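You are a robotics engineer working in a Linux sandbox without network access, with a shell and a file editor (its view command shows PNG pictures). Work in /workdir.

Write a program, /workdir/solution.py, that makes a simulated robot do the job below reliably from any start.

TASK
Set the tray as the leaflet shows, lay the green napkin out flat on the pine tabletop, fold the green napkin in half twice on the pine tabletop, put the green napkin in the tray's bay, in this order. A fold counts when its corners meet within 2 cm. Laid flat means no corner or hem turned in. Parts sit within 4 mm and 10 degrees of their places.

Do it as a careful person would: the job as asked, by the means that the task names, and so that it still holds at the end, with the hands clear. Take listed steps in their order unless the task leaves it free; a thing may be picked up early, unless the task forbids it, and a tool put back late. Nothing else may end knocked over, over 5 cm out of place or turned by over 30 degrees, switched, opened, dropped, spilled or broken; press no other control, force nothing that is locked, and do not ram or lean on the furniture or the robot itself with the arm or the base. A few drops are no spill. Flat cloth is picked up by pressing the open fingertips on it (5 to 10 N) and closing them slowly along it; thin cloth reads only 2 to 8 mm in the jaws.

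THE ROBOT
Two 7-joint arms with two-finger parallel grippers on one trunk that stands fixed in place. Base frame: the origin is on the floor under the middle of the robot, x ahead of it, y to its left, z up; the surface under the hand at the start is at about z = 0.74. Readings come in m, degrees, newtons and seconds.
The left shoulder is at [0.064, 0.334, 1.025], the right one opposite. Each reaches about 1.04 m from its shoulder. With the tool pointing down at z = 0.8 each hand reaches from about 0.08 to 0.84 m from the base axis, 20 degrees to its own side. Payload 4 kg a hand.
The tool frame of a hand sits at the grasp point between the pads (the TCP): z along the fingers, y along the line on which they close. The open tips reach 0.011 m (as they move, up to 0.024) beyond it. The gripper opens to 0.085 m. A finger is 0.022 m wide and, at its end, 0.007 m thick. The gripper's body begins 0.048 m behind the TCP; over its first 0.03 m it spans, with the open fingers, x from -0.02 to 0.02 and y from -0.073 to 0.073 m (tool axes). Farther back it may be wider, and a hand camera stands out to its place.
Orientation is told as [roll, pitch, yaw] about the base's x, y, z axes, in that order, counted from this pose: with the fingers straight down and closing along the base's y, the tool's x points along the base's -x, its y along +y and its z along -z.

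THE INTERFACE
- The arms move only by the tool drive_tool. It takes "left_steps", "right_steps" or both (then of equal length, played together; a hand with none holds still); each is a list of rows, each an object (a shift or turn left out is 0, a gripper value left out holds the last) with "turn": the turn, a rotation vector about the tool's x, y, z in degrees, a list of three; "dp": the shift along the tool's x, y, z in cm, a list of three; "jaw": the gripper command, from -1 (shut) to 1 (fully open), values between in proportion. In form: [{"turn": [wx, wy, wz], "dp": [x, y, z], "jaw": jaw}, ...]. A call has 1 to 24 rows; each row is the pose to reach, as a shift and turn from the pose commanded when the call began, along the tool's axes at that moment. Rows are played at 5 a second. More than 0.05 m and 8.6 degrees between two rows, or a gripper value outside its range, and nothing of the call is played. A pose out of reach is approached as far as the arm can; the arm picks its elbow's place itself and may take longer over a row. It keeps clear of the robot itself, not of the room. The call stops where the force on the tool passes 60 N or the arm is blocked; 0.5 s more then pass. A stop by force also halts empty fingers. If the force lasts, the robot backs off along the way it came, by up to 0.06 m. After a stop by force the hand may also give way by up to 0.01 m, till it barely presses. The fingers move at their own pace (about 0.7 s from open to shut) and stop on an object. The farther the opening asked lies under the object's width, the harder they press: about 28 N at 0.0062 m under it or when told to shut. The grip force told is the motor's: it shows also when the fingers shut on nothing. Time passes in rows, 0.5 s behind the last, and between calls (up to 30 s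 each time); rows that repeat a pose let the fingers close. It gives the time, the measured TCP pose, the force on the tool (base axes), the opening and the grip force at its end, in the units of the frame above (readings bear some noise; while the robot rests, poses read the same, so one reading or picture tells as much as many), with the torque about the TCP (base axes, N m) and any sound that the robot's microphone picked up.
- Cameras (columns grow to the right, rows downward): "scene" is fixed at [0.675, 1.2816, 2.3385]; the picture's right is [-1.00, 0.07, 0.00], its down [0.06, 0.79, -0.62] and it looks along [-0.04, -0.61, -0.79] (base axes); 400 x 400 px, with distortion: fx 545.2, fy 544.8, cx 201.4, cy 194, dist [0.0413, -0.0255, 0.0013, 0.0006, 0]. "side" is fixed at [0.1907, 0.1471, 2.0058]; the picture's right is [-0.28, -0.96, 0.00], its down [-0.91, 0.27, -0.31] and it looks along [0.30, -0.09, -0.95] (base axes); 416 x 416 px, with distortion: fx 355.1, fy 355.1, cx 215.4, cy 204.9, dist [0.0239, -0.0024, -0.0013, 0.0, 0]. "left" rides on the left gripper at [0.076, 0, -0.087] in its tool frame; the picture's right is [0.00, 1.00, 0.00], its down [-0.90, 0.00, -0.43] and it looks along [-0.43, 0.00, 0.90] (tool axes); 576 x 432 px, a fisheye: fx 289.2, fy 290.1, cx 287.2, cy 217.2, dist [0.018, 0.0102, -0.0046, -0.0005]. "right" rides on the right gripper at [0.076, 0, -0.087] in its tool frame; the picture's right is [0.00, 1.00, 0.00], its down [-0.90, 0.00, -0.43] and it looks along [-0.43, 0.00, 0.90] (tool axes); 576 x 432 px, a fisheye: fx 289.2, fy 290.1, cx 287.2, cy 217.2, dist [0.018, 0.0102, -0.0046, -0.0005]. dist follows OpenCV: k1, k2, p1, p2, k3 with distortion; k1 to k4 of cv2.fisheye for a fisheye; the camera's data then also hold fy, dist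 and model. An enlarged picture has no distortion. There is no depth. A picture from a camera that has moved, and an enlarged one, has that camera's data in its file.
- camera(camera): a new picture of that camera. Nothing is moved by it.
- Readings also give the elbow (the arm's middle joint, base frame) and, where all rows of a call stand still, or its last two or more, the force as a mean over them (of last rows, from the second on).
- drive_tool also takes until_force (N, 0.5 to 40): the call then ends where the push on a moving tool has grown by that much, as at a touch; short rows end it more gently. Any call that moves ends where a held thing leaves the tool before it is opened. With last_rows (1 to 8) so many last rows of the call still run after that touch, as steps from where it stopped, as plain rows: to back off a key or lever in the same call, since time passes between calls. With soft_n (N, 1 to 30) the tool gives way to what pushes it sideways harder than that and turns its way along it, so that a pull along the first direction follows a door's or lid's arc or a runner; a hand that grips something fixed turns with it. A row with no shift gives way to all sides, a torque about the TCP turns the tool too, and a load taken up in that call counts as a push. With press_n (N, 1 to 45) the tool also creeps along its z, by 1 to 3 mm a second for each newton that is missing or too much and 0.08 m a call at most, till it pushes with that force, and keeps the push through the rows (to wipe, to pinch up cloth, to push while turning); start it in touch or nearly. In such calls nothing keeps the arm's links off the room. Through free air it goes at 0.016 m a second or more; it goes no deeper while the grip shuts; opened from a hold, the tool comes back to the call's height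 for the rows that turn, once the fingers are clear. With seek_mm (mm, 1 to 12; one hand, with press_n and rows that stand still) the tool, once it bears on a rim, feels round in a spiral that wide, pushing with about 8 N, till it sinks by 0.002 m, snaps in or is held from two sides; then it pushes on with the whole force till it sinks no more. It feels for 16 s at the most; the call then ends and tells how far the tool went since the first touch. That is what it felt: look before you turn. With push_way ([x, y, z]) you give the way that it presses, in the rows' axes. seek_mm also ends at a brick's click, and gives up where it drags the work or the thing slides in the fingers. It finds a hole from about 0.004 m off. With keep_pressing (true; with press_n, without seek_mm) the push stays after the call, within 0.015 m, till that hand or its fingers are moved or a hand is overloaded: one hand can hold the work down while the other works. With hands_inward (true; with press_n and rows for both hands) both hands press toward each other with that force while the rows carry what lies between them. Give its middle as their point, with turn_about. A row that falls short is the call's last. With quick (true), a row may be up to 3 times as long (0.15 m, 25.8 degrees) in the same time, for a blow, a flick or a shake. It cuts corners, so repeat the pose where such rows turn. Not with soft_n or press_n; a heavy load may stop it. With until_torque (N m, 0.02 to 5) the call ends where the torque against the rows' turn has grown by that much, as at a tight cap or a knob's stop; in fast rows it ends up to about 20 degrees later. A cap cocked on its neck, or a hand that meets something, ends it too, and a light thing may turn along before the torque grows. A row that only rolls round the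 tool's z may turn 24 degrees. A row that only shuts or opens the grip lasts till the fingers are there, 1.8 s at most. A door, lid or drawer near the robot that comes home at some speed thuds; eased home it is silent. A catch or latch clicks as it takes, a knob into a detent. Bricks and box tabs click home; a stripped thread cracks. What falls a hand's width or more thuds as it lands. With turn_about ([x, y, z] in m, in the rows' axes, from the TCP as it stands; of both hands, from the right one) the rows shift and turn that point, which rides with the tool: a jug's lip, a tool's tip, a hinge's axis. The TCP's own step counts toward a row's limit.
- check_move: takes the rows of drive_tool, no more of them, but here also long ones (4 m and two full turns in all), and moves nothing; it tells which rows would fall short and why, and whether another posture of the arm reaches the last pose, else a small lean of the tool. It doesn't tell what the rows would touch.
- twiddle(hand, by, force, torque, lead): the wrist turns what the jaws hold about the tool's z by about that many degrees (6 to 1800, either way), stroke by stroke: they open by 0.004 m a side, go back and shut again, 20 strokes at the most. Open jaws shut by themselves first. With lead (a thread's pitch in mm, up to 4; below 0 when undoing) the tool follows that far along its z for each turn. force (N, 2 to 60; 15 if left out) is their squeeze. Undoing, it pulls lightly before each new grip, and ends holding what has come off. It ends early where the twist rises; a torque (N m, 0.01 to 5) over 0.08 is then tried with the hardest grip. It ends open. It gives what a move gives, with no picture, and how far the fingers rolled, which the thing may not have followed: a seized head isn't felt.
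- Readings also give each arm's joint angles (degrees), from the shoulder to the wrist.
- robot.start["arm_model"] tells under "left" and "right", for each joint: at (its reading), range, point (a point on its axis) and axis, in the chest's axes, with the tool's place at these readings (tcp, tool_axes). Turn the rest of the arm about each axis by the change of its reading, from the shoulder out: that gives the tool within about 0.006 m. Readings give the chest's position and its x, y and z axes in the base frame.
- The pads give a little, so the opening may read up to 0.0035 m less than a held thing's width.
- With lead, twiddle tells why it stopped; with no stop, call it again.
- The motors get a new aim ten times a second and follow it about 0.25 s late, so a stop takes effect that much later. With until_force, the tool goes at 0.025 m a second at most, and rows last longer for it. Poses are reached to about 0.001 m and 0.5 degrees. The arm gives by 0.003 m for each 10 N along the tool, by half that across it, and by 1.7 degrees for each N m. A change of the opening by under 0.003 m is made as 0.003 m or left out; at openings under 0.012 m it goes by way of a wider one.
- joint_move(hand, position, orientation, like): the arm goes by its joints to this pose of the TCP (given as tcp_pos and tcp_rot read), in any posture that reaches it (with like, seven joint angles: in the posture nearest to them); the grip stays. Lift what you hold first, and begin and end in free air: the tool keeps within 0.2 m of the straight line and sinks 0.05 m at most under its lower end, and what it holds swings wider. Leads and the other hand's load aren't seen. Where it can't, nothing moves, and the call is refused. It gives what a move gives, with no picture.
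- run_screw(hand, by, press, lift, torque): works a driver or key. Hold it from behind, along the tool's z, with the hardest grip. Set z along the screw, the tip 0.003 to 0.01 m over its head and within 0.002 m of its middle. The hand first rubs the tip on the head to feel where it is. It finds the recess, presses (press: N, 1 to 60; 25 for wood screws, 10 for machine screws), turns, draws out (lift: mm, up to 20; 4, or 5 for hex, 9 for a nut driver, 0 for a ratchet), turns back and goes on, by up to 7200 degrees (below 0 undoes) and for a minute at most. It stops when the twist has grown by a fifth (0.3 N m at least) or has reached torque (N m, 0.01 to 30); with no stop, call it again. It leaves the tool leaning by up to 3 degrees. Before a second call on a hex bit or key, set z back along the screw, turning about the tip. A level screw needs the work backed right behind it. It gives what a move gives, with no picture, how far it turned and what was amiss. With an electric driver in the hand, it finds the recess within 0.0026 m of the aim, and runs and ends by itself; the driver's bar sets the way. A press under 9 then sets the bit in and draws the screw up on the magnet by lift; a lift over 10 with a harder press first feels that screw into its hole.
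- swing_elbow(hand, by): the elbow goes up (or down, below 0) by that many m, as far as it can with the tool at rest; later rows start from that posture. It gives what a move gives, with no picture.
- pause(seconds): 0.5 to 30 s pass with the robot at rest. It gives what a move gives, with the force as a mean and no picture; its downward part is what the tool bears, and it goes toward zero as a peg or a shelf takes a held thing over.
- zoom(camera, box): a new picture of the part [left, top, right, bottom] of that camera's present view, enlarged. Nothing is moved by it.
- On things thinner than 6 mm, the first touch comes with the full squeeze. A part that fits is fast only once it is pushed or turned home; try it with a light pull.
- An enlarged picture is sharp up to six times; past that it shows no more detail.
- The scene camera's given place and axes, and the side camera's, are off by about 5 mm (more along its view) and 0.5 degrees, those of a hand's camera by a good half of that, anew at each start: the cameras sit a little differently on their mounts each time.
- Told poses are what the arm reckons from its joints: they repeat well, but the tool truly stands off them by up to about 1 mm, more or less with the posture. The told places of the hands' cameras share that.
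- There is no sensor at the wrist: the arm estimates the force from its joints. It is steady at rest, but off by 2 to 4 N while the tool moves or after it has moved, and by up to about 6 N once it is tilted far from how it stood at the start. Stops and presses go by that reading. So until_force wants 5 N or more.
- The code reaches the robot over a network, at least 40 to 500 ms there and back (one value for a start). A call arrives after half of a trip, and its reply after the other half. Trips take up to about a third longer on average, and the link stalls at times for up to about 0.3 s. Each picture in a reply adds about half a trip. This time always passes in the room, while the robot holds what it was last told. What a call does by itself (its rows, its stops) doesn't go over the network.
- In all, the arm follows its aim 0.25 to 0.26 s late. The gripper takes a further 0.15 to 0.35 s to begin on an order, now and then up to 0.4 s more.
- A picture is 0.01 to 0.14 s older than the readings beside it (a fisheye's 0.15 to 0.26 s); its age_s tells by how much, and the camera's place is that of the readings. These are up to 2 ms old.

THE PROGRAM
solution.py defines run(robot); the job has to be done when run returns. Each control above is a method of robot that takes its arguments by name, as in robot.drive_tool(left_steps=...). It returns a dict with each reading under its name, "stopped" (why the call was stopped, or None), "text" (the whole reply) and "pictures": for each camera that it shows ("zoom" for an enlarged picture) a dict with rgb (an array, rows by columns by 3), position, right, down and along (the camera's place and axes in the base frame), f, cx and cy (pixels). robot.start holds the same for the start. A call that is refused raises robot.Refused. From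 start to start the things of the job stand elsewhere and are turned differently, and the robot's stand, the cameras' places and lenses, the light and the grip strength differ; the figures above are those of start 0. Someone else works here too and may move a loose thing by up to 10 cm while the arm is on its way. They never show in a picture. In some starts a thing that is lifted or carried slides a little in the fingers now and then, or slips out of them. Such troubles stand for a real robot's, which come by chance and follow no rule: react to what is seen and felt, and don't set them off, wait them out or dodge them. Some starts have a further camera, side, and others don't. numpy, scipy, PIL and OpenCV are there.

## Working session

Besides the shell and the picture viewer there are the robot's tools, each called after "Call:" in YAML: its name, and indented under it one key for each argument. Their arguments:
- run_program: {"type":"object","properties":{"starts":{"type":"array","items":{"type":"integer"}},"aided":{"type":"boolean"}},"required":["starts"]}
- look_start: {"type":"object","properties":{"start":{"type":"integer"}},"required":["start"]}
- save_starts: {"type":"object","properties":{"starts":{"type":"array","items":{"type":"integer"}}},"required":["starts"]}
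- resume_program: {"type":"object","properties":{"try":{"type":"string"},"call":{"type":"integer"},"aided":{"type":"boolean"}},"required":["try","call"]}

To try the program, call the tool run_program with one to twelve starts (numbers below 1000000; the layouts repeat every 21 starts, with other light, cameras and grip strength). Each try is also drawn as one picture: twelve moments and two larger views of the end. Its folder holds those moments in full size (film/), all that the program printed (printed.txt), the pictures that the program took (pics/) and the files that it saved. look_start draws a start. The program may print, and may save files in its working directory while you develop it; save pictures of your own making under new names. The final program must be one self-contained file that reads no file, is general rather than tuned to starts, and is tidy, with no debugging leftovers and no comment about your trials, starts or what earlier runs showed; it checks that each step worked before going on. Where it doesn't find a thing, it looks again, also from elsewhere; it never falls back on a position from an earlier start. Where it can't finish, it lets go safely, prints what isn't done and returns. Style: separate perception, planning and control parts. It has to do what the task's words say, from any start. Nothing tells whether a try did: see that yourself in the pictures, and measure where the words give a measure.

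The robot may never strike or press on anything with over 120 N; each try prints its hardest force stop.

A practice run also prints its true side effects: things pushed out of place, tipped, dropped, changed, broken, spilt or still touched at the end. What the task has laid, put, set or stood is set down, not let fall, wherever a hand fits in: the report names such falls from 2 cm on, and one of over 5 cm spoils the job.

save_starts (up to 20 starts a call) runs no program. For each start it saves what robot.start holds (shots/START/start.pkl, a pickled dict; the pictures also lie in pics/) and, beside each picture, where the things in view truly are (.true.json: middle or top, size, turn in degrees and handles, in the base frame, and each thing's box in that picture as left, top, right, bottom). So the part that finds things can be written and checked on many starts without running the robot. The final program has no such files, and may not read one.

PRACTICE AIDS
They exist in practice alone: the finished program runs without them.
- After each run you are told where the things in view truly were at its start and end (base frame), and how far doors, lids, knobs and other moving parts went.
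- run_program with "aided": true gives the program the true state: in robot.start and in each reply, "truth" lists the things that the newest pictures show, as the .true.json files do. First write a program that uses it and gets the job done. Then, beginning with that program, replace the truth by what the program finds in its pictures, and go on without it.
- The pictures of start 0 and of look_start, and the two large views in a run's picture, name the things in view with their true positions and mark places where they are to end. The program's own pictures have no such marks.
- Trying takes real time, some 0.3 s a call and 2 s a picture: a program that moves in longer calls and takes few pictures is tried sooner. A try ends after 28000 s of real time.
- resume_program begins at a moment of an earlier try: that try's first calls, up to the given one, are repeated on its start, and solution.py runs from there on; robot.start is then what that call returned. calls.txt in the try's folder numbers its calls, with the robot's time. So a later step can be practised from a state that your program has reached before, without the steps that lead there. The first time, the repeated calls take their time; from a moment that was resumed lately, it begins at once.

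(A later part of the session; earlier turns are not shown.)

```bash
cd /workdir; cat src/p0_head.py src/p4_napkin.py src/q3_folds.py
```

```text
"""Sets the guest tray as its leaflet shows, folds the napkin twice and lays it in the tray's bay.

Lengths are in metres and angles in degrees, in the robot's base frame.
"""
from collections import Counter
from contextlib import suppress
from dataclasses import dataclass, replace
from itertools import product

import cv2
import numpy as np
from scipy import ndimage, optimize
from scipy.spatial.transform import Rotation as Rot

# ======================================================================================================
# The robot and the things of the job
# ======================================================================================================

HANDS = ('left', 'right')
SHOULDER = {'left': np.array([0.064, 0.334, 1.025]), 'right': np.array([0.064, -0.334, 1.025])}
UPPER_ARM, FOREARM, HAND_LENGTH, ELBOW_ROOM = 0.4208, 0.3143, 0.3095, 0.075
FULL_GAP = 0.085
CARRY_RISE, HEADROOM = 0.07, 0.024
CAMERA_SEAT = np.array([0.076, 0.0, -0.087])
CAMERA_AXES = np.array([[0, 1, 0], [-0.9026, 0, -0.4304], [-0.4304, 0, 0.9026]]).T
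UP = np.array([0.0, 0.0, 1.0])

TABLE_Z, WALL_GAP = 0.740, 0.04
TRAY_TOP, SEAT_Z = TABLE_Z + 0.026, TABLE_Z + 0.016
TRAY_HALF = np.array([0.180, 0.115])
BAY_CENTRE, BAY_HALF, BAY_Z = np.array([-0.0625, 0.0]), np.array([0.1113, 0.108]), TABLE_Z + 0.008
WELLS = [(0.138, 0.074, 0.0245), (0.138, -0.074, 0.0245), (0.0795, 0.027, 0.0215), (0.0795, -0.027, 0.0215),
         (0.0795, 0.081, 0.0175), (0.0795, -0.081, 0.0175)]
SLOT, SLOT_HALF = (0.142, 0.0), (0.0015, 0.030)
CARD_BLOCK_HALF, CARD_BLOCK_TOP, CARD_FOOT = (0.0175, 0.045), TABLE_Z + 0.016, TABLE_Z + 0.006
LEAFLET_HALF, LEAFLET_HEIGHT = np.array([0.097, 0.210]), 0.265
CHECK_SIDE, NAPKIN_Z = 0.016, TABLE_Z + 0.001
OPEN, HALVED, QUARTERED = np.array([0.350, 0.350]), np.array([0.350, 0.175]), np.array([0.175, 0.175])
PINE_TINT, WALNUT_TINT, PAPER_TINT = np.array([0.18, 0.31]), np.array([0.12, -0.05]), np.array([-0.12, -0.20])
CREAM_TINT, GREENNESS = np.array([-0.10, -0.10]), np.float32([-1.0, 0.5])


@dataclass(frozen=True)
class Kind:
    """A kind of part. grip is the height at which the pads take it; profile gives the radii and heights of what
    shows the tint; grooves are the bearings of a pumpkin's grooves as it stands in the leaflet."""
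    name: str
    radius: float
    height: float
    grip: float
    tint: tuple
    profile: tuple = ()
    grooves: tuple = ()


PUMPKIN_PROFILE = ((0.009, 0.0), (0.015, 0.005), (0.0185, 0.011), (0.0193, 0.018), (0.0186, 0.024), (0.016, 0.030), (0.010, 0.034))
CAP_PROFILE = ((0.0135, 0.047), (0.0135, 0.052), (0.011, 0.056), (0.006, 0.058))
CUP = Kind('copper cup', 0.023, 0.040, 0.029, (0.30, 0.15), ((0.0231, 0.0), (0.0232, 0.041)))
CANDLE = Kind('votive candle', 0.018, 0.063, 0.056, (-0.07, -0.06), ((0.018, 0.0), (0.018, 0.063)))
CARD = Kind('thanks card', 0.029, 0.060, 0.050, (-0.08, -0.10))
WHITE_PUMPKIN = Kind('mini white pumpkin', 0.0195, 0.033, 0.024, (-0.08, -0.09), PUMPKIN_PROFILE,
                     (25, 54, 90, 120, 166, 201, 239, 266, 305, 340))
ORANGE_PUMPKIN = Kind('mini orange pumpkin', 0.0195, 0.034, 0.024, (0.35, 0.35), PUMPKIN_PROFILE,
                      (18, 58, 90, 124, 155, 202, 238, 273, 301, 340))
SALT = Kind('salt shaker', 0.016, 0.058, 0.038, (0.03, 0.35), CAP_PROFILE)
PEPPER = Kind('pepper shaker', 0.016, 0.058, 0.038, (0.03, 0.35), CAP_PROFILE)
JAR_HEIGHT, JAR_TINT = 0.046, (-0.06, -0.16)


@dataclass(frozen=True, eq=False)
class Part:
    """A part with the middle of its foot at a point; unturned axes are as the leaflet shows it."""
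    kind: Kind
    foot: np.ndarray
    axes: np.ndarray
    support: float = 1.0

    @property
    def yaw(self):
        return wrap(bearing(self.axes[:, 1]) - 90)

    @property
    def tilt(self):
        return np.degrees(np.arccos(np.clip(self.axes[2, 2], -1, 1)))

    @property
    def toppled(self):
        return self.tilt > 25

    @property
    def middle(self):
        return self.foot + self.axes[:, 2] * self.kind.height / 2

    def points(self, local):
        return self.foot + local @ self.axes.T


@dataclass(frozen=True)
class Frame:
    """A place and a turn on the table."""
    x: float
    y: float
    yaw: float

    def point(self, local, z):
        local = np.asarray(local, float)
        return (np.array([self.x, self.y, 0]) + local[..., :1] * unit(self.yaw) + local[..., 1:2] * unit(self.yaw + 90)
                + np.asarray(z)[..., None] * UP)

    def local(self, points):
        offset = np.asarray(points)[..., :2] - [self.x, self.y]
        return np.stack([offset @ unit(self.yaw)[:2], offset @ unit(self.yaw + 90)[:2]], -1)


@dataclass(frozen=True)
class Place:
    """Where in the tray a part belongs, with the heights of the floor and of the rim of its seat."""
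    kind: Kind
    spot: tuple
    floor: float = SEAT_Z
    rim: float = TRAY_TOP

    def part(self, tray, yaw=0.0):
        return Part(self.kind, tray.point(self.spot[:2], self.floor), yaw_axes(tray.yaw + yaw))


LEAFLET_STEPS = (Place(CUP, WELLS[0]), Place(CUP, WELLS[1]),
                 *(Place(CANDLE, well, SEAT_Z + 0.004, SEAT_Z + CUP.height) for well in WELLS[:2]), Place(CARD, SLOT),
                 Place(WHITE_PUMPKIN, WELLS[2]), Place(ORANGE_PUMPKIN, WELLS[3]), Place(SALT, WELLS[4]), Place(PEPPER, WELLS[5]))


class Trouble(Exception):
    """A step did not work."""


def unit(angle):
    angle = np.radians(angle)
    return np.stack([np.cos(angle), np.sin(angle), 0 * angle], -1)


def bearing(vector):
    return np.degrees(np.arctan2(vector[..., 1], vector[..., 0]))


def wrap(angle, period=360):
    return (angle + period / 2) % period - period / 2


def norm(vector):
    return np.linalg.norm(vector, axis=-1)


def direction(vector):
    return vector / norm(vector)[..., None]


def yaw_axes(yaw, tilt=0.0):
    """Axes turned about the upright, and tipped toward where they then face."""
    return Rot.from_euler('ZY', [yaw, tilt], degrees=True).as_matrix()


def argmax(array):
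    return np.unravel_index(np.argmax(array), array.shape)


def grid(xs, ys, cell):
    return np.stack(np.meshgrid(np.arange(*xs, cell), np.arange(*ys, cell), indexing='ij'), -1)


def ring(radius, z, count=48):
    return unit(np.linspace(0, 360, count, endpoint=False)) * radius + z * UP


def box(half, levels):
    return np.array([(x * half[0], y * half[1], z) for z in levels for x, y in ((1, 1), (-1, 1), (-1, -1), (1, -1))])


def square(centre, half, height=0.0):
    return centre + box((half, half), [0, height])


def tip_length(gap):
    """How far the fingertips reach beyond the TCP at an opening."""
    return np.interp(gap, [0, 0.02, 0.035, 0.05, 0.07, FULL_GAP], [0.0245, 0.024, 0.0228, 0.0207, 0.016, 0.011])


def hand_pieces(gap):
    """Convex pieces that make up the fingers and the palm at an opening, as points in the hand's own axes."""
    def section(back, side):
        thick = np.interp(back, [0, 0.015, 0.0375, 0.051, 0.085], [0.007, 0.009, 0.016, 0.032, 0.067 - gap / 2])
        wide = np.interp(back, [0.025, 0.035, 0.055], [0.011, 0.014, 0.020])
        inner = np.interp(back, [0.045, 0.07], [gap / 2, 0.005])
        return [(x, side * y, tip_length(gap) - back) for x in (-wide, 0, wide) for y in np.linspace(inner, gap / 2 + thick, 3)]

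    fingers = [np.array(section(back, side) + section(back + 0.0085, side)) for back in np.r_[0:0.08:0.0085] for side in (-1, 1)]
    return fingers + [ring(0.038, -0.075, 12), np.vstack([box((0.02, y), [-0.048, -0.075]) for y in (0.01, 0.03)])]


@dataclass(frozen=True, eq=False)
class Sheet:
    """The napkin as it lies: a rectangle and the points seen on its outline."""
    frame: Frame
    half: np.ndarray
    outline: np.ndarray

    @property
    def middle(self):
        return self.frame.point((0, 0), TABLE_Z)

    def corner(self, ahead, left):
        """A corner, where the last stretches of its two sides meet."""
        inward = self.half - self.frame.local(self.outline) * [ahead, left]
        ends = [inward[(abs(inward[:, k]) < 0.015) & (abs(inward[:, 1 - k] - 0.04) < 0.03), k] for k in (0, 1)]
        return self.frame.point((self.half - [np.percentile(end, 20) if len(end) > 20 else 0 for end in ends]) * [ahead, left], TABLE_Z)

    def ragged(self):
        """How far the outline strays from the rectangle, as it does at a corner or hem that is turned in."""
        return abs((abs(self.frame.local(self.outline)) - self.half).max(1)).max()

    def is_flat(self, size):
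        """Whether it has its full size and all its corners."""
        tips = [norm(self.outline - self.corner(*signs)[:2]).min() for signs in product((-1, 1), repeat=2)]
        return abs(2 * self.half - size).max() < 0.024 and self.ragged() < 0.028 and max(tips) < 0.014

    def mismatch(self, size):
        """About how far the corners of a fold along x are apart. Its longer layer exceeds the size by half of that."""
        return norm(np.maximum(2 * self.half - size, 0) * [2, 1])


def napkin_cover(picture, cells, cell, near_edge):
    """Which cells the napkin covers and which are in view. Its green checks tell it from everything else, and its
    cream ones from the tabletop round it. Beyond the table's edge, what is grey, dark or glaring is left out."""
    def nearby(values, mask):
        return cv2.blur(values * mask, (81, 81)) / (cv2.blur(np.float32(mask), (81, 81)) + 1e-3)

    seen = picture.sees(cells)
    tint, shade, glare, pale = (picture.sample(image, cells) for image in (picture.tint, picture.shade, picture.glare, picture.tinged(CREAM_TINT)))
    green = tint @ GREENNESS * seen
    checks = ndimage.binary_opening((green > 0.12) & (tint[..., 0] < -0.1) & (tint[..., 1] > -0.15), iterations=2)
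    close_by = ndimage.distance_transform_edt(~checks) * cell < 1.6 * CHECK_SIDE
    on_table = seen & (cells[..., 0] > near_edge + 0.004)
    cream = on_table & (pale > 0.5 + 0.7 * nearby(np.clip(pale, 0, 0.8), on_table & ~close_by))
    clothlike = (tint[..., 1] > -0.19) & (shade > nearby(shade, checks & on_table) - 0.35) & (glare < 0.3)
    cover = ndimage.binary_opening(close_by & (cream | ((green > 0.06) & (on_table | clothlike))), iterations=2)
    cover = cv2.morphologyEx(np.uint8(cover), cv2.MORPH_CLOSE, cv2.getStructuringElement(cv2.MORPH_ELLIPSE, (33, 33)))
    patches, count = ndimage.label(cover)
    sizes = np.bincount(patches[checks], minlength=count + 1)
    return ndimage.binary_fill_holes((patches == sizes.argmax()) & (patches > 0)), seen


def find_napkin(picture, centre, half, near_edge):
    """The napkin, or as much of it as lies within a level square; or None."""
    cell = 0.001
    cells = Frame(*centre[:2], 0).point(grid((-half, half), (-half, half), cell), centre[2])
    cover, seen = napkin_cover(picture, cells, cell, near_edge)
    if cover.sum() * cell ** 2 < 0.004:
        return None
    rim = cover & ~ndimage.binary_erosion(cover)
    outline = cells[rim & ndimage.binary_erosion(seen, iterations=5)][:, :2]
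    if len(outline) < 100:
        return None

    def sides(turn):
        """For each side of a rectangle so turned, its distance from the centre and how many points lie on it."""
        reaches = (outline - centre[:2]) @ unit(turn + np.r_[0:360:90])[:, :2].T
        bins = np.arange(-1.5 * half, 1.5 * half, cell)
        counts = ndimage.gaussian_filter1d(np.array([np.histogram(reach, bins)[0] for reach in reaches.T], float), 2)
        counts *= bins[1:] > reaches.max(0)[:, None] - 0.04
        return bins[counts.argmax(1)] + cell, counts.max(1)

    turn = max(np.r_[-45:45:1.5], key=lambda turn: sides(turn)[1].sum())
    turn = max(turn + np.r_[-1.5:1.6:0.25], key=lambda turn: sides(turn)[1].sum())
    reach = sides(turn)[0]
    frame = Frame(*Frame(*centre[:2], turn).point((reach[:2] - reach[2:]) / 2, 0)[:2], turn)
    return Sheet(frame, (reach[:2] + reach[2:]) / 2, outline)


# The napkin is moved about under pressing fingertips. To be lifted, its near hem is slid just over the table's
# edge, where the fingers take it by its faces; they then turn it upright and lay it over.

PAIR_GAP, SINGLE_GAP, HEM_GAP = 0.06, 0.075, 0.04
SIDE = {'left': 1, 'right': -1}
HEM_INSET = 0.02


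def press_pose(point, heading, gap, lean=(0.0, 0.0)):
    """The pose that has the open fingertips just touching the napkin."""
    q = tips_at(np.r_[point[:2], NAPKIN_Z], heading, lean, gap)
    return shifted(q, abs(tool_axes(q)[2]) @ [0.009, 0.005, 0] * UP)


def pair_poses(frame, spot, spacing, tilt, swing):
    """Both hands on the napkin, to the left and right of a spot on it. The right wrist leans toward its shoulder."""
    stances = {'left': (frame.yaw + 90, 5), 'right': (frame.yaw - 90 - swing, tilt)}
    return {hand: press_pose(frame.point(np.add(spot, (0, SIDE[hand] * spacing / 2)), 0), heading, PAIR_GAP, lean * unit(heading))
            for hand, (heading, lean) in stances.items()}


def plan_drag(frames, ahead, solids):
    """Poses in which both hands take the open napkin through some places, pressing as far apart as there is room for."""
    outline = hand_points(PAIR_GAP)
    best, least = None, np.inf
    for back, narrower, tilt, swing in product((0, 0.03, 0.06, 0.10), (0, 0.04, 0.08), (20, 27, 33), (0, 30)):
        cost = 6 * (back + narrower) + (tilt + swing) / 200
        if cost < least:
            way = [pair_poses(frame, (ahead - back, narrower / 2), 0.24 - narrower, tilt, swing) for frame in frames]
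            strain = max(arm_strain(hand, shifted(q, rise * UP)) for pair in way for hand, q in pair.items() for rise in (0, 0.05))
            room = min(clearance('right', pair['right'], outline, solids) for pair in way)
            cost += strain / 4 + 10 * max(0, strain - 0.9) + 200 * max(0, 0.008 - room)
            if cost < least:
                best, least = way, cost
    return best


def hem_grips(corners, near_edge, spacing=None):
    """Where the fingertips take the hem: one hand by each corner, or both by the left one, where the layers lie higher."""
    left = np.array([near_edge - 0.0025, corners['left'][1] - HEM_INSET, TABLE_Z])
    if spacing is None:
        return {'left': left, 'right': np.array([left[0], corners['right'][1] + HEM_INSET, TABLE_Z])}
    return {'left': left + 0.0005 * UP, 'right': left + [0, -spacing, 0.004]}


def hem_pose(hand, point, near_edge, turned=0.0, gap=0.0):
    """The pose that has the fingertips on the hem: across it as it lies (turned = 0), or holding it upright (1)."""
    side, slant = SIDE[hand], (56 if near_edge < 0.29 else 50)
    lying = np.r_[side * (90 - slant), 50 * unit(180 - side * slant)[:2]]
    angles = lying + turned * (np.array([side * 90, 0, side * 37]) - lying)
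    return tips_at(point, angles[0], angles[1:], gap)


def hem_approach(grips, near_edge):
    """Poses that bring the hands from above to just short of their grips, and last the poses at the grips."""
    return [{hand: hem_pose(hand, grip + [-back, -aside * (hand == 'right'), rise], near_edge, gap=0.02) for hand, grip in grips.items()}
            for back, aside, rise in ((0.01, 0.10, 0.16), (0.02, 0, 0.05), (0.032, 0, 0), (0, 0, 0))]


def hem_poses(point, spacing, near_edge, turned=1.0, skew=0.0):
    """Both hands holding the hem, to the left and right of a point."""
    return {hand: hem_pose(hand, point + side * np.array([skew, spacing / 2, 0]), near_edge, turned) for hand, side in SIDE.items()}


def fold_arc(y, spacing, near_edge):
    """Poses that lift the hem until it is turned over and bring it most of the way to the far hem."""
    return [hem_poses(np.array([near_edge + ahead, y, NAPKIN_Z + rise]), spacing, near_edge, turned) for ahead, rise, turned in (
        (0, 0.025, 0), (0.01, 0.10, 0.4), (0.02, 0.19, 0.7), (0.04, 0.18, 0.85), (0.08, 0.13, 1), (0.15, 0.075, 1), (0.18, 0.045, 1))]


def mirrored(grip, held_corner, lower_corner):
    """Where a point near a held corner belongs once the fold is made."""
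    return lower_corner + (grip - held_corner) * [-1, 1, 0]


def first_landing(targets, y, spacing, near_edge):
    """Where the hands let go of the first fold, given where their grips belong. The hem falls forward as it is
    released, and it cannot be shifted sideways without being skewed, so the two errors are shared."""
    middle, skew = (targets['left'] + targets['right']) / 2, (targets['left'] - targets['right'])[0] / 2
    share = (skew - (middle[1] - y)) / 2 + 0.0005
    return hem_poses(np.array([middle[0] - 0.0145, y - share - 0.002, TABLE_Z + 0.013]), spacing, near_edge, skew=0.9 * share - 0.0021)


def second_landing(targets, y, spacing, near_edge):
    """The same for the second fold, where all corners lie by the left hand."""
    return hem_poses(np.r_[targets['left'][:2] + [-0.0115, 0.006 - spacing / 2], TABLE_Z + 0.017], spacing, near_edge)


def straight_wrist(hand, point, heading):
    """The pose that has the fingertips at a point and the hand in line with the forearm."""
    home, lower = SHOULDER[hand] - point, FOREARM + HAND_LENGTH + tip_length(0)
    rise = np.arcsin(home[2] / norm(home)) + np.arccos((home @ home + lower ** 2 - UPPER_ARM ** 2) / (2 * norm(home) * lower))
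    return tips_at(point, heading, (90 - np.degrees(rise)) * unit(bearing(home)))


def bay_way(y, spacing, near_edge, tray):
    """Poses that carry the folded napkin, hanging, over the far side of the bay, and poses that lay it down from there.
    The right wrist passes through straight as it rises; passing beside that, it would be wound half a turn."""
    def over_bay(ahead, rise):
        return hem_poses(tray.point(BAY_CENTRE + [ahead, 0.009], TABLE_Z + rise), spacing, near_edge)

    lift = [hem_poses(np.array([near_edge + ahead, y, TABLE_Z + rise]), spacing, near_edge, turned)
            for ahead, rise, turned in ((0, 0.028, 0), (0.04, 0.10, 0.4), (0.16, 0.21, 1))]
    lift[1]['right'] = straight_wrist('right', np.array([near_edge + 0.04, y - spacing / 2, TABLE_Z + 0.10]), lift[1]['right'][3])
    carry = [over_bay(0.015, 0.21), over_bay(0.098, 0.21), over_bay(0.098, 0.175)]
    return lift + carry, [over_bay(0.098 - 0.156 * k, 0.165 - 0.141 * k ** 1.25) for k in np.linspace(0, 1, 9)]
```

```bash
cd /workdir; cat src/r4_napkin.py src/r9_run.py
```

```text
class NapkinJob:
    """Lays the napkin flat, folds it twice and puts it into the bay."""

    def __init__(self, bench):
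        self.bench, self.arms = bench, bench.arms
        self.sheet = self.corners = self.grips = None

    @property
    def edge(self):
        return self.bench.near_edge

    def lay_flat(self):
        """Draws the napkin square onto a free part of the table, until all of it lies there flat.
        Cloth wrinkles ahead of the hands and is drawn smooth behind them, so they press near the hem that leads."""
        tray = self.bench.tray
        y = max(0.35 if self.edge < 0.34 else 0.30, tray.y + 0.42)
        self.survey(self.sheet.frame if self.sheet else Frame(self.edge + 0.19, tray.y + 0.36, 0), OPEN)
        for _ in range(6):
            now = self.sheet.frame
            on_table = self.sheet.outline[:, 0].min() > self.edge + 0.003
            if on_table and self.sheet.is_flat(OPEN) and abs(now.yaw) < 3 and abs(now.y - y) < 0.02:
                return
            forward = not on_table or now.x < self.edge + 0.2
            goal = Frame(self.edge + (0.21 if forward else 0.185), y, 0)
            clear = Frame(max(now.x, goal.x), now.y + np.clip(goal.y - now.y, -0.02, 0.06), now.yaw)
            self.drag([now, clear, goal], np.clip(3 * (goal.x - now.x), -0.08, 0.08))
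            self.survey(goal, OPEN)
        raise Trouble('the napkin does not lie flat')

    def first_fold(self):
        for _ in range(4):
            self.bring_to_edge(OPEN, 0.0135)
            if self.take_hem(None, HEM_GAP) and self.fold(0.006, first_landing):
                return self.check_fold(HALVED[::-1])
            self.lay_flat()
        raise Trouble('the hands could not keep hold of the hem')

    def second_fold(self):
        """Turns the halved napkin so that its open side is on the left, and folds its near end over."""
        edge, now = self.edge, self.sheet.frame
        y = np.interp(edge, [0.27, 0.42], [0.42, 0.35])
        pivot = max(y - 0.08, self.bench.tray.y + 0.325)
        self.slide(now, [Frame(edge + 0.17, pivot, now.yaw), Frame(edge + 0.21, pivot, 30), Frame(edge + 0.22, pivot + 0.01, 60),
                         Frame(edge + 0.22, pivot + 0.025, 90), Frame(edge + 0.21, y, 90)], -90)
        self.survey(Frame(edge + 0.21, y, 0), HALVED)
        for _ in range(4):
            self.bring_to_edge(HALVED, 0.0165)
            if self.take_hem(0.125, HEM_GAP) and self.fold(0.002, second_landing):
                return self.check_fold(QUARTERED)
            self.survey(self.sheet.frame, HALVED)
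        raise Trouble('the hands could not keep hold of the hem')

    def put_in_bay(self):
        """Turns the folded napkin so that its corners are near and left, takes it there and lays it into the bay."""
        now = self.sheet.frame
        turned = Frame(self.edge + 0.15, now.y, 90)
        self.slide(now, [replace(turned, yaw=now.yaw), turned], -45)
        self.survey(replace(turned, yaw=0), QUARTERED)
        self.look_at_tray()
        for _ in range(4):
            self.bring_to_edge(QUARTERED, 0.017)
            if self.take_hem(0.10, HEM_GAP + 0.01):
                carry, lay = bay_way(self.grips['left'][1] - 0.05, 0.10, self.edge, self.bench.tray)
                self.arms.move(carry, 0.0, step=0.025, hold=3)
                self.arms.move(lay, 0.0, step=0.016, hold=1)
                self.release(0.022)
                return self.check_bay()
            self.survey(self.sheet.frame, QUARTERED)
        raise Trouble('the hands could not take the folded napkin')

    def stand_by(self):
        """Takes the right hand out of the left one's way."""
        now, aside = self.arms.pose('right'), pose([self.edge + 0.15, -0.10, 0.97], -60, (0, -15))
        if norm((now - aside)[:3]) > 0.01:
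            if now[2] < 0.9:
                self.arms.shift(['right'], (0.92 - now[2]) * UP)
            self.arms.reseat('right', aside)
            self.arms.wait(['right'], 1, FULL_GAP)

    def survey(self, guess, size):
        """Looks at the napkin from above, again from elsewhere if it is not where or what it should be."""
        self.stand_by()
        self.sheet, height = None, 0.12 + max(size)
        for turn in (0, 90, -90, 0):
            middle = guess.point((0, 0), NAPKIN_Z)
            self.bench.view('left', guess.point(box(size / 2 + 0.01, [0]), TABLE_Z), height)
            sheet = find_napkin(self.arms.look('left'), middle, max(size) / 2 + 0.18, self.edge)
            if sheet and abs(2 * sheet.half - size).max() < 0.035 and norm(sheet.middle - middle) < 0.06:
                self.sheet = sheet
                return
            guess = sheet.frame if sheet else Frame(*(middle + 0.2 * unit(turn))[:2], 0)
            height += 0.03
        raise Trouble('the napkin does not show in the shape that it should have')

    def press_along(self, way, gap):
        """Presses the open fingertips on the napkin at the first poses and takes it along through the others."""
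        def raised(rise):
            return {hand: shifted(q, rise * UP) for hand, q in way[0].items()}

        arms = self.arms
        arms.move([raised(0.12), raised(0.05), raised(0.002)], gap)
        arms.wait(way[0], 3, press_n=6)
        level = [{hand: shifted(q, (arms.pose(hand) - q)[2] * UP) for hand, q in poses.items()} for poses in way[1:]]
        arms.move(level, gap, step=0.018, press_n=6)
        arms.shift(way[0], 0.05 * UP, gap=gap)

    def drag(self, frames, ahead):
        """Takes the open napkin through some places under both hands."""
        self.press_along(plan_drag(frames, ahead, self.bench.solids()), PAIR_GAP)

    def slide(self, start, frames, heading, spot=(0, 0)):
        """Takes the folded napkin through some places under the left hand."""
        self.press_along([{'left': press_pose(frame.point(spot, 0), frame.yaw + heading, SINGLE_GAP)} for frame in [start] + frames], SINGLE_GAP)

    def bring_to_edge(self, size, overhang):
        """Slides the napkin until its near hem stands over the table's edge."""
        for leeway in (0.004, 0.004, 0.004, 0.005, 0.006, 0.007):
            left, right = (self.sheet.corner(-1, side) for side in (1, -1))
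            excess = self.edge - overhang - np.array([left[0], right[0]])
            if abs(excess[0]) < leeway and abs(excess[1]) < leeway + 0.003 * (size is not OPEN):
                return
            hem = Frame(*(left + right)[:2] / 2, bearing(left - right) - 90)
            goal = Frame(self.edge - overhang, hem.y, 0)
            if size is OPEN:
                self.drag([hem, goal], 0.13)
            else:
                self.slide(hem, [replace(hem, yaw=0), goal], 0, (min(0.11, size[0] * 0.45), 0))
            self.survey(replace(goal, x=goal.x + size[0] / 2), size)
        raise Trouble("the napkin could not be brought to the table's edge")

    def holds(self):
        return all(self.arms.grips(hand) and self.arms.gap(hand) > 0.0005 for hand in HANDS)

    def take_hem(self, spacing, gap):
        """Shuts both hands on the hem where it stands over the edge. They back off again if a close look does not show
        its corners there, or if either hand misses it."""
        arms = self.arms
        expected = {hand: self.sheet.corner(-1, SIDE[hand]) for hand in (HANDS[:1] if spacing else HANDS)}
        approach = hem_approach(hem_grips(expected, self.edge, spacing), self.edge)[:-1]
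        arms.move({'left': approach[0]['left']}, gap)
        arms.reseat('right', approach[0]['right'])
        arms.move(approach[1:], gap, step=0.03, hold=1)
        self.corners = {hand: self.close_look(hand, corner, -1, 0.015) for hand, corner in expected.items()}
        if all(corner is not None for corner in self.corners.values()):
            self.grips = hem_grips(self.corners, self.edge, spacing)
            arms.move(hem_approach(self.grips, self.edge)[-2:], gap, step=0.012, hold=1)
            arms.shut(HANDS)
            if self.holds():
                return True
        self.back_off(approach, gap)
        return False

    def back_off(self, approach, gap):
        self.arms.wait(HANDS, 3, gap)
        self.arms.move(approach[::-1], gap, step=0.025)

    def close_look(self, hand, guess, ahead, leeway):
        """The napkin's near or far corner on a hand's side, as that hand's camera shows it close to a guess; or None."""
        sheet = find_napkin(self.arms.look(hand), np.r_[guess[:2], NAPKIN_Z], 0.09, self.edge)
        if sheet and abs(sheet.frame.yaw) < 15 and norm((sheet.corner(ahead, SIDE[hand]) - guess)[:2]) < leeway:
            return sheet.corner(ahead, SIDE[hand])
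        return None

    def fold(self, stretch, landing):
        """Lays the held hem over onto the far one; tells whether the hands had hold of it all the way."""
        grips = self.grips
        y, spacing = (grips['left'][1] + grips['right'][1]) / 2, grips['left'][1] - grips['right'][1] + stretch
        arc = fold_arc(y, spacing, self.edge)
        self.arms.move(arc, 0.0, step=0.02, hold=1)
        if not self.holds():
            self.arms.move(arc[-2::-1], 0.0, step=0.02)
            self.back_off(hem_approach(grips, self.edge)[:-1], HEM_GAP)
            return False
        targets = {hand: mirrored(grips[hand], corner, self.far_corner(hand, corner[1])) for hand, corner in self.corners.items()}
        self.arms.move(landing(targets, y, spacing, self.edge), 0.0, step=0.01, hold=1)
        self.release(0.018)
        return True

    def far_corner(self, hand, y):
        for _ in range(3):
            corner = self.close_look(hand, np.array([self.edge + 0.245, y, NAPKIN_Z]), 1, 0.05)
            if corner is not None:
                return corner
            self.arms.shift(HANDS, [-0.015, 0, 0.01], gap=0.0, step=0.01, hold=1)
        raise Trouble("the napkin's far corner does not show")

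    def release(self, gap):
        """Opens the fingers a little and draws them off the hem."""
        arms = self.arms
        arms.wait(HANDS, 4, gap)
        arms.move({hand: shifted(arms.pose(hand), -0.036 * tool_axes(arms.pose(hand))[:, 2]) for hand in HANDS}, gap, step=0.012)
        arms.shift(HANDS, [-0.02, 0, 0.08], gap=gap, hold=1)

    def check_fold(self, size):
        self.survey(Frame(self.edge + 0.16, self.sheet.frame.y, 0), size)
        if self.sheet.mismatch(size) > 0.025:
            raise Trouble("the napkin's corners do not meet")

    def look_at_tray(self):
        self.bench.view('right', self.bench.tray.point(box(TRAY_HALF, [0]), TRAY_TOP), 0.33)
        picture = self.arms.look('right')
        if not self.bench.check_tray(picture):
            picture = self.bench.locate_tray()
        self.stand_by()
        return picture

    def check_bay(self):
        self.arms.shift(HANDS, 0.06 * UP)
        self.arms.move({'left': REST['left']}, FULL_GAP)
        self.stand_by()
        picture, tray = self.look_at_tray(), self.bench.tray
        self.sheet = find_napkin(picture, tray.point(BAY_CENTRE, BAY_Z + 0.008), 0.2, 9)
        if not self.sheet or (abs(tray.local(self.sheet.outline) - BAY_CENTRE) > BAY_HALF + 0.005).any():
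            raise Trouble('the napkin does not lie within the bay')


def let_go(arms):
    """Lowers what a hand still holds until it bears, opens the fingers and raises the hands."""
    for hand in HANDS:
        try:
            if arms.grips(hand):
                arms.shift([hand], min(0, TABLE_Z + 0.02 - arms.pose(hand)[2]) * UP, step=0.005, until_force=6)
                arms.wait([hand], 4, arms.gap(hand) + 0.015)
            arms.shift([hand], max(0, TABLE_Z + 0.16 - arms.pose(hand)[2]) * UP, step=0.02)
        except Trouble as trouble:
            print(f'The {hand} hand could not be taken clear: {trouble}.')


def run(robot):
    arms = Arms(robot)
    bench = Bench(arms)
    napkin = NapkinJob(bench)
    steps = [('finding the things', bench.get_bearings), ('setting the tray', TrayJob(bench).run),
             ('laying the napkin flat', napkin.lay_flat), ('the first fold', napkin.first_fold),
             ('the second fold', napkin.second_fold), ('putting the napkin in the bay', napkin.put_in_bay)]
    for index, (_, step) in enumerate(steps):
        try:
            step()
        except Trouble as trouble:
            let_go(arms)
            print(f'Stopped because {trouble}. Not done: {", ".join(name for name, _ in steps[index:])}.')
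            return
```

```bash
cd /workdir; cat src/q1_poses.py src/r1_arms.py src/r2_bench.py
```

```text
# ======================================================================================================
# Planning
# ======================================================================================================
# A pose is [x, y, z, heading, lean x, lean y]: the TCP, the direction of the camera's side of the hand, and
# how far the wrist leans from upright toward +x and +y.

def pose(point, heading=0.0, lean=(0.0, 0.0)):
    return np.r_[point, heading, lean[:2]].astype(float)


REST = {'left': pose([0.46, 0.38, 1.05]), 'right': pose([0.46, -0.30, 1.05])}


def shifted(q, offset):
    return q + np.r_[offset, 0, 0, 0]


def tool_axes(q):
    lean = Rot.from_rotvec([-q[5], q[4], 0], degrees=True)
    return (lean * Rot.from_euler('z', q[3], degrees=True)).as_matrix() * [1, -1, -1]


def pose_of(point, axes, near_heading):
    back = -axes[:, 2]
    lean = unit(bearing(back)) * np.degrees(np.arctan2(norm(back[:2]), back[2]))
    heading = bearing(Rot.from_rotvec([lean[1], -lean[0], 0], degrees=True).apply(axes[:, 0]))
    return pose(point, near_heading + wrap(heading - near_heading), lean)


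def tips_at(point, heading, lean=(0.0, 0.0), gap=0.0, inset=0.0):
    """The pose that has the point between the fingers, inset behind their tips."""
    q = pose(point, heading, lean)
    return shifted(q, -tool_axes(q)[:, 2] * (tip_length(gap) - inset))


def posture(hand, q):
    """Joint angles for a pose with the elbow straight up, and the wrist's distance from the shoulder."""
    axes = tool_axes(q)
    wrist = q[:3] - HAND_LENGTH * axes[:, 2] - SHOULDER[hand]
    span = norm(wrist)
    d = np.clip(span, 0.15, UPPER_ARM + FOREARM - 1e-4)
    azimuth = bearing(wrist)
    rise = np.arccos((UPPER_ARM ** 2 + d ** 2 - FOREARM ** 2) / (2 * UPPER_ARM * d))
    shoulder = np.degrees(np.arctan2(norm(wrist[:2]), wrist[2]) - rise)
    elbow = np.degrees(np.arccos((d ** 2 - UPPER_ARM ** 2 - FOREARM ** 2) / (2 * UPPER_ARM * FOREARM)))
    forearm = Rot.from_euler('ZY', [azimuth, shoulder + elbow], degrees=True).as_matrix()
    relative = forearm.T @ axes
    swivel, bend = bearing(relative[:, 2]), np.degrees(np.arccos(np.clip(relative[2, 2], -1, 1)))
    if abs(swivel) > 90:
        swivel, bend = wrap(swivel + 180), -bend
    roll = bearing((Rot.from_euler('ZY', [swivel, bend], degrees=True).as_matrix().T @ relative)[:, 0])
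    plain_roll = azimuth - q[3]
    roll = plain_roll + wrap(roll + 180 - plain_roll)
    side = 1 if hand == 'left' else -1
    return np.array([-side * azimuth, shoulder, 0, elbow, side * swivel, bend, side * roll]), span


def arm_strain(hand, q):
    """0 for a comfortable pose; 1 and more for one that the arm should not be sent to."""
    joints, span = posture(hand, q)
    return max(0, (span - 0.66) / 0.058, (0.33 - span) / 0.06, (abs(joints[5]) - 95) / 17, (28 - joints[5]) / 16,
               (abs(joints[6]) - 110) / 45)


def elbow_of(hand, q):
    """Where the elbow is when it stands straight up."""
    joints = posture(hand, q)[0]
    return SHOULDER[hand] + UPPER_ARM * Rot.from_euler('ZY', [joints[0] * (-1 if hand == 'left' else 1), joints[1]], degrees=True).apply(UP)


def smooth_paths(starts, goals, step, hold):
    """Rows that take the hands together through their way points, starting and ending gently."""
    ways = {hand: np.vstack([starts[hand], goal]) for hand, goal in goals.items()}
    legs = [np.diff(way, axis=0) for way in ways.values()]
    lengths = np.max([np.maximum(norm(leg[:, :3]) / step, norm(leg[:, 3:]) / 8) for leg in legs], axis=0)
    knots = np.r_[0, np.cumsum(lengths + 1e-6)]
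    count = int(np.ceil(knots[-1]))
    speed = np.r_[0.5, np.ones(count), 0.5] if count > 2 else np.ones(count)
    stations = np.r_[np.cumsum(speed) / speed.sum(), np.ones(hold)] * knots[-1]
    return {hand: np.array([np.interp(stations, knots, column) for column in way.T]).T for hand, way in ways.items()}


def in_open_view(local):
    """Whether points, given in a hand camera's axes, show in its picture clear of the open fingers."""
    flat = local[..., :2]
    u, v = np.moveaxis(flat / (norm(flat)[..., None] + 1e-9) * np.arctan2(norm(flat), local[..., 2])[..., None], -1, 0)
    return (np.hypot(u, v) < 0.95) & (v > -0.70) & ((v < 0.10) | ((abs(u) < 0.27) & (v < 0.52)))


def view_pose(hand, points, height, heading, clearance=None):
    """A reachable pose whose camera, that high over the points, sees them from as nearly above as it can."""
    points = np.atleast_2d(points)
    middle = points.mean(0)
    home = bearing(SHOULDER[hand] - middle)
    best, least = None, np.inf
    for back in (0, 0.03, 0.06, 0.10, 0.15, 0.20, 0.26):
        eye = middle + back * unit(home) + height * UP
        for pitch in (0, -12, -24):
            for lean in (0, 10, 20, 30, 40, -15):
                q = pose(eye, heading, pitch * unit(heading) + lean * unit(home))
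                axes = tool_axes(q)
                q[:3] -= axes @ CAMERA_SEAT
                local = (points - eye) @ axes @ CAMERA_AXES
                off_centre = norm(local.mean(0)[:2] / local.mean(0)[2] - [0, -0.2])
                cost = 20 * (1 - in_open_view(local).mean()) + 6 * back / height + 2 * off_centre + norm(q[4:]) / 100
                if cost >= least:
                    continue
                strain = arm_strain(hand, q)
                if strain < 1 and cost + strain / 2 < least and (clearance is None or clearance(q) > 0.02):
                    best, least = q, cost + strain / 2
    return best


# ======================================================================================================
# Control
# ======================================================================================================

class Arms:
    """Moves the hands through poses and takes pictures with their cameras."""

    def __init__(self, robot):
        self.robot = robot
        self.reading = robot.start
        self.heading = dict.fromkeys(HANDS, 0.0)
        self.camera = {hand: Camera(np.zeros(6)) for hand in HANDS}

    def call(self, control, **arguments):
        try:
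            return getattr(self.robot, control)(**arguments)
        except self.robot.Refused as refusal:
            raise Trouble(f'{control} was refused: {refusal}') from None

    def pose(self, hand):
        axes = Rot.from_euler('xyz', self.reading[hand + '_tcp_rot'], degrees=True).as_matrix() * [-1, 1, -1]
        return pose_of(self.reading[hand + '_tcp_pos'], axes, self.heading[hand])

    def gap(self, hand):
        return self.reading[hand + '_finger_gap']

    def grips(self, hand):
        return self.reading[hand + '_grasp_force'] > 12

    def stopped(self):
        return self.reading['stopped'] or ''

    def lost(self):
        return 'held thing' in self.stopped()

    def play(self, paths, gap=None, **options):
        """Plays rows of poses, in as many calls as they need, up to the first stop."""
        base = {hand: self.pose(hand) for hand in paths}
        jaw = {} if gap is None else {'jaw': float(np.clip(2 * gap / FULL_GAP - 1, -1, 1))}
        count = len(next(iter(paths.values())))
        for rows in np.array_split(np.arange(count), -(-count // 24)):
            steps = {}
            for hand, path in paths.items():
                back = tool_axes(base[hand]).T
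                steps[hand + '_steps'] = [
                    dict(dp=(100 * back @ (path[row][:3] - base[hand][:3])).tolist(),
                         turn=Rot.from_matrix(back @ tool_axes(path[row])).as_rotvec(degrees=True).tolist(), **jaw)
                    for row in rows]
                self.heading[hand] = (base[hand][3] + path[rows[-1]][3]) / 2
                base[hand] = path[rows[-1]]
            self.reading = self.call('drive_tool', **steps, **options)
            for hand in paths:
                self.heading[hand] = self.pose(hand)[3]
                if options:
                    base[hand] = self.pose(hand)
            if self.stopped() or any(norm((self.pose(hand) - base[hand])[:3]) > 0.02 for hand in paths):
                break

    def move(self, goals, gap=None, step=0.04, hold=0, **options):
        """Takes hands through poses: {hand: pose or poses}, or a list of such with one pose a hand. It ends early,
        without complaint, at a touch that the options ask for or, unless a gap is set, where a held thing is lost."""
        if isinstance(goals, list):
            goals = {hand: [goal[hand] for goal in goals] for hand in goals[0]}
        goals = {hand: np.atleast_2d(goal) for hand, goal in goals.items()}
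        paths = smooth_paths({hand: self.pose(hand) for hand in goals}, goals, step, hold)
        for _ in range(4):
            self.play(paths, gap, **options)
            if gap is None or not self.lost():
                break
            done = np.argmin(sum(norm((path - self.pose(hand)) / [1, 1, 1, 300, 300, 300]) for hand, path in paths.items()))
            paths = {hand: path[done:] for hand, path in paths.items()}
        for hand, goal in goals.items():
            if norm((self.pose(hand) - goal[-1])[:3]) > 0.015 and not (options or self.lost()):
                raise Trouble(f'the {hand} hand fell short of its goal: {self.stopped() or "out of reach"}')

    def shift(self, hands, offset, **options):
        self.move({hand: shifted(self.pose(hand), offset) for hand in hands}, **options)

    def wait(self, hands, rows, gap=None, **options):
        self.play({hand: [self.pose(hand)] * rows for hand in hands}, gap, **options)

    def shut(self, hands):
        for rows in (3, 1, 1, 1):
            self.wait(hands, rows, 0.0)
            if not self.stopped() and all(self.grips(hand) for hand in hands):
                return

    def reseat(self, hand, q):
        """Goes to a pose in free air by the joints, so that the elbow ends up and the wrist unwound."""
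        turn = Rot.from_matrix(tool_axes(q) * [-1, 1, -1]).as_euler('xyz', degrees=True)
        self.reading = self.call('joint_move', hand=hand, position=q[:3].tolist(), orientation=turn.tolist(),
                                 like=posture(hand, q)[0].tolist())
        self.heading[hand] = q[3]

    def raise_elbow(self, hand, tolerance=0.06):
        if norm(self.reading[hand + '_elbow'] - elbow_of(hand, self.pose(hand))) > tolerance:
            self.reading = self.call('swing_elbow', hand=hand, by=0.2)

    def look(self, hand):
        return self._picture(hand, self.call('camera', camera=hand)['pictures'][hand])

    def zoom(self, hand, points):
        """An enlarged picture of the part of the hand camera's view that holds the points."""
        axes = tool_axes(self.pose(hand)) @ CAMERA_AXES
        view = self._picture(hand, {**self.robot.start['pictures'][hand], **dict(zip(('right', 'down', 'along'), axes.T))})
        pixels = view.project(np.reshape(points, (-1, 3)))
        half = np.clip(np.ptp(pixels, axis=0).max() / 2, 20, view.height / 2)
        middle = np.clip((pixels.min(0) + pixels.max(0)) / 2, half, [view.width - half, view.height - half])
        return self._picture(hand, self.call('zoom', camera=hand, box=np.r_[middle - half, middle + half].tolist())['pictures']['zoom'])

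    def _picture(self, hand, data):
        return Picture(data, self.camera[hand], self.pose(hand)[:3], self.gap(hand))


class Bench:
    """Takes the cameras to where they see things, and keeps what they have shown of the table."""

    def __init__(self, arms):
        self.arms = arms
        self.tray = self.leaflet = self.card_block = self.near_edge = self.right_edge = None
        self.loose, self.filled, self.stray = [], [], None

    def solids(self, but=None):
        """Everything that the hands have to keep clear of."""
        solids = tray_solids(self.tray)
        solids += [solid_of(part) for part in self.loose + [place.part(self.tray) for place in self.filled] if part is not but]
        if self.card_block:
            solids.append(Solid(self.card_block, CARD_BLOCK_HALF, 0, CARD_BLOCK_TOP))
        if self.leaflet:
            solids.append(leaflet_solid(self.leaflet))
        if self.right_edge is not None:
            solids.append(wall_beyond(self.right_edge))
        return solids

    def travel(self, hand, q, gap):
        """Moves an empty hand round what stands in its way."""
        for goal in route(hand, self.arms.pose(hand), q, hand_points(gap), self.solids()):
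            for stage in np.linspace(self.arms.pose(hand), goal, self.stages(hand, goal) + 1)[1:]:
                self.mind_elbow(hand)
                self.arms.move({hand: stage}, gap, hold=1)

    def stages(self, hand, goal):
        """In how many stages a hand goes to a goal. The elbow swings aside as the hand turns, so near the wall they are short."""
        roll = abs(posture(hand, goal)[0] - posture(hand, self.arms.pose(hand))[0])[6]
        return 1 + int(0.003 * roll / max(0.06, self.elbow_room(elbow_of(hand, goal))))

    def elbow_room(self, elbow):
        return np.inf if self.right_edge is None else elbow[1] - ELBOW_ROOM - self.right_edge + WALL_GAP

    def mind_elbow(self, hand):
        self.arms.raise_elbow(hand, 0.02 if self.elbow_room(self.arms.reading[hand + '_elbow']) < 0.075 else 0.07)

    def view(self, hand, points, height, heading=0):
        outline, solids = hand_points(FULL_GAP), self.solids()
        for rise, turn in product((0, 0.05, 0.12), (0, -45, 45)):
            q = view_pose(hand, points, height + rise, heading + turn, lambda q: clearance(hand, q, outline, solids))
            if q is not None:
                return self.travel(hand, q, FULL_GAP)
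        raise Trouble(f'the {hand} hand cannot get a view of {np.mean(points, axis=0).round(2)}')

    def park(self, hand):
        self.travel(hand, REST[hand], FULL_GAP)

    def get_bearings(self):
        """Finds the tray, the leaflet and the table's edges, and corrects the seats of both cameras on the tray."""
        for hand in HANDS:
            self.arms.reseat(hand, REST[hand])
        pictures = [self.locate_tray()]
        beside = self.tray.point((0, -TRAY_HALF[1] - 0.14), TABLE_Z)
        for offset in ((-0.08, 0), (0.18, 0), (0.10, -0.05), (-0.15, -0.05)):
            self.view('right', square(beside + np.r_[offset, 0], 0.14), 0.39)
            pictures.append(self.arms.look('right'))
            self.leaflet = find_leaflet(pictures[-1], self.tray) if offset[0] > 0 else self.leaflet
            edges = self._edges(pictures, beside)
            if self.leaflet and edges:
                break
        else:
            raise Trouble("the leaflet or the table's edges were not found")
        self.near_edge, self.right_edge = edges
        self.correct_camera('right', pictures, [(0.19, 0), (0.28, -70)])
        self.near_edge, self.right_edge = self._edges(pictures, beside) or edges
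        self.view('left', square(self.tray.point((0, 0.15), TABLE_Z), 0.2), 0.40)
        self.correct_camera('left', [self.arms.look('left')], [(0.18, -20)])

    def correct_camera(self, hand, pictures, views):
        """Adds close pictures of the tray, from some heights and headings, to those at hand and calibrates on them all."""
        points = self.tray.point((0.115, 0), TRAY_TOP) + box((0.075, 0.125), [0])
        for rise in (0, 0.03, 0.06):
            close = []
            for height, heading in views:
                self.view(hand, points, height + rise, heading)
                close.append(self.arms.zoom(hand, points))
            tray, support = calibrate(pictures + close, self.tray, movable=hand == 'right')
            if support > 0.4:
                self.tray = tray
                return self.park(hand)
        raise Trouble(f"the {hand} camera's pictures of the tray do not agree")

    def locate_tray(self):
        """Looks over the table from above until the tray shows; returns that picture."""
        for x, y in ((0.45, -0.25), (0.55, -0.10), (0.35, -0.10), (0.50, -0.40)):
            self.arms.move({'right': pose([x, y, 1.15], 0, (-15, 0))}, hold=1)
            picture = self.arms.look('right')
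            tray = find_tray(picture)
            if tray:
                self.tray = tray
                return picture
        raise Trouble('the tray was not found')

    def check_tray(self, picture):
        """Takes the tray's place anew from a close picture; tells whether it showed where it was thought to be."""
        tray, support = fit_tray([picture], self.tray, 0.006)
        if support > 0.25:
            self.tray = tray
        return support > 0.25

    def inspect(self, centre, half, height):
        """Looks at a level square; notes and returns the parts that stand there. A kind that has strayed is also looked
        for in the tray and on its side."""
        points = square(centre, half + 0.02, 0.06)
        self.view('right', points, height)
        picture = self.arms.zoom('right', points)
        found = [part for part in spot_all(picture, centre, half) if self._on_table(part)]
        if self.stray:
            seated = [place.part(self.tray) for place in self.filled if (place.kind, self.stray) != (CUP, CANDLE)]
            for spot in (spot_in_tray, spot_toppled):
                for part in spot(picture, self.stray, centre, half, self.tray):
                    if apart(part, seated + found) and leaflet_solid(self.leaflet).beside(part.middle) > 0.005:
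                        found.append(part)
        self.loose = found + [part for part in self.loose if apart(part, found)]
        self.card_block = next((Frame(*part.foot[:2], part.yaw) for part in found if abs(part.foot[2] - CARD_FOOT) < 0.001), self.card_block)
        return found

    def missing(self):
        """The kinds of those parts that are neither set nor known to stand anywhere."""
        return set(Counter(place.kind for place in LEAFLET_STEPS[len(self.filled):]) - Counter(part.kind for part in self.loose))

    def search(self):
        """Inspects the table square by square, beginning beside the tray, until no part is missing. A second round
        looks from other places."""
        for xs, ys, height in (((0.12, 0.30, 0.48), (0.17, 0.41), 0.37), ((0.09, 0.21, 0.39, 0.53), (0.11, 0.29, 0.47, 0.65), 0.32)):
            for y in ys:
                for x in xs:
                    if not self.missing():
                        return
                    with suppress(Trouble):
                        self.inspect(np.array([self.near_edge + x, self.right_edge + y, TABLE_Z]), height * 0.38, height)

    def _on_table(self, part):
        """Whether a find is a part, rather than a print on the leaflet or something in the tray seen at a wrong height."""
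        return leaflet_solid(self.leaflet).beside(part.foot) > 0.005 and floor_at(self.tray.local(part.foot), part.kind) == TABLE_Z

    @staticmethod
    def _edges(pictures, origin):
        near, right = table_edge(pictures, origin, 180, 0.13), table_edge(pictures, origin, -90, 0.2)
        return near and right and (origin[0] - near, origin[1] - right)
```

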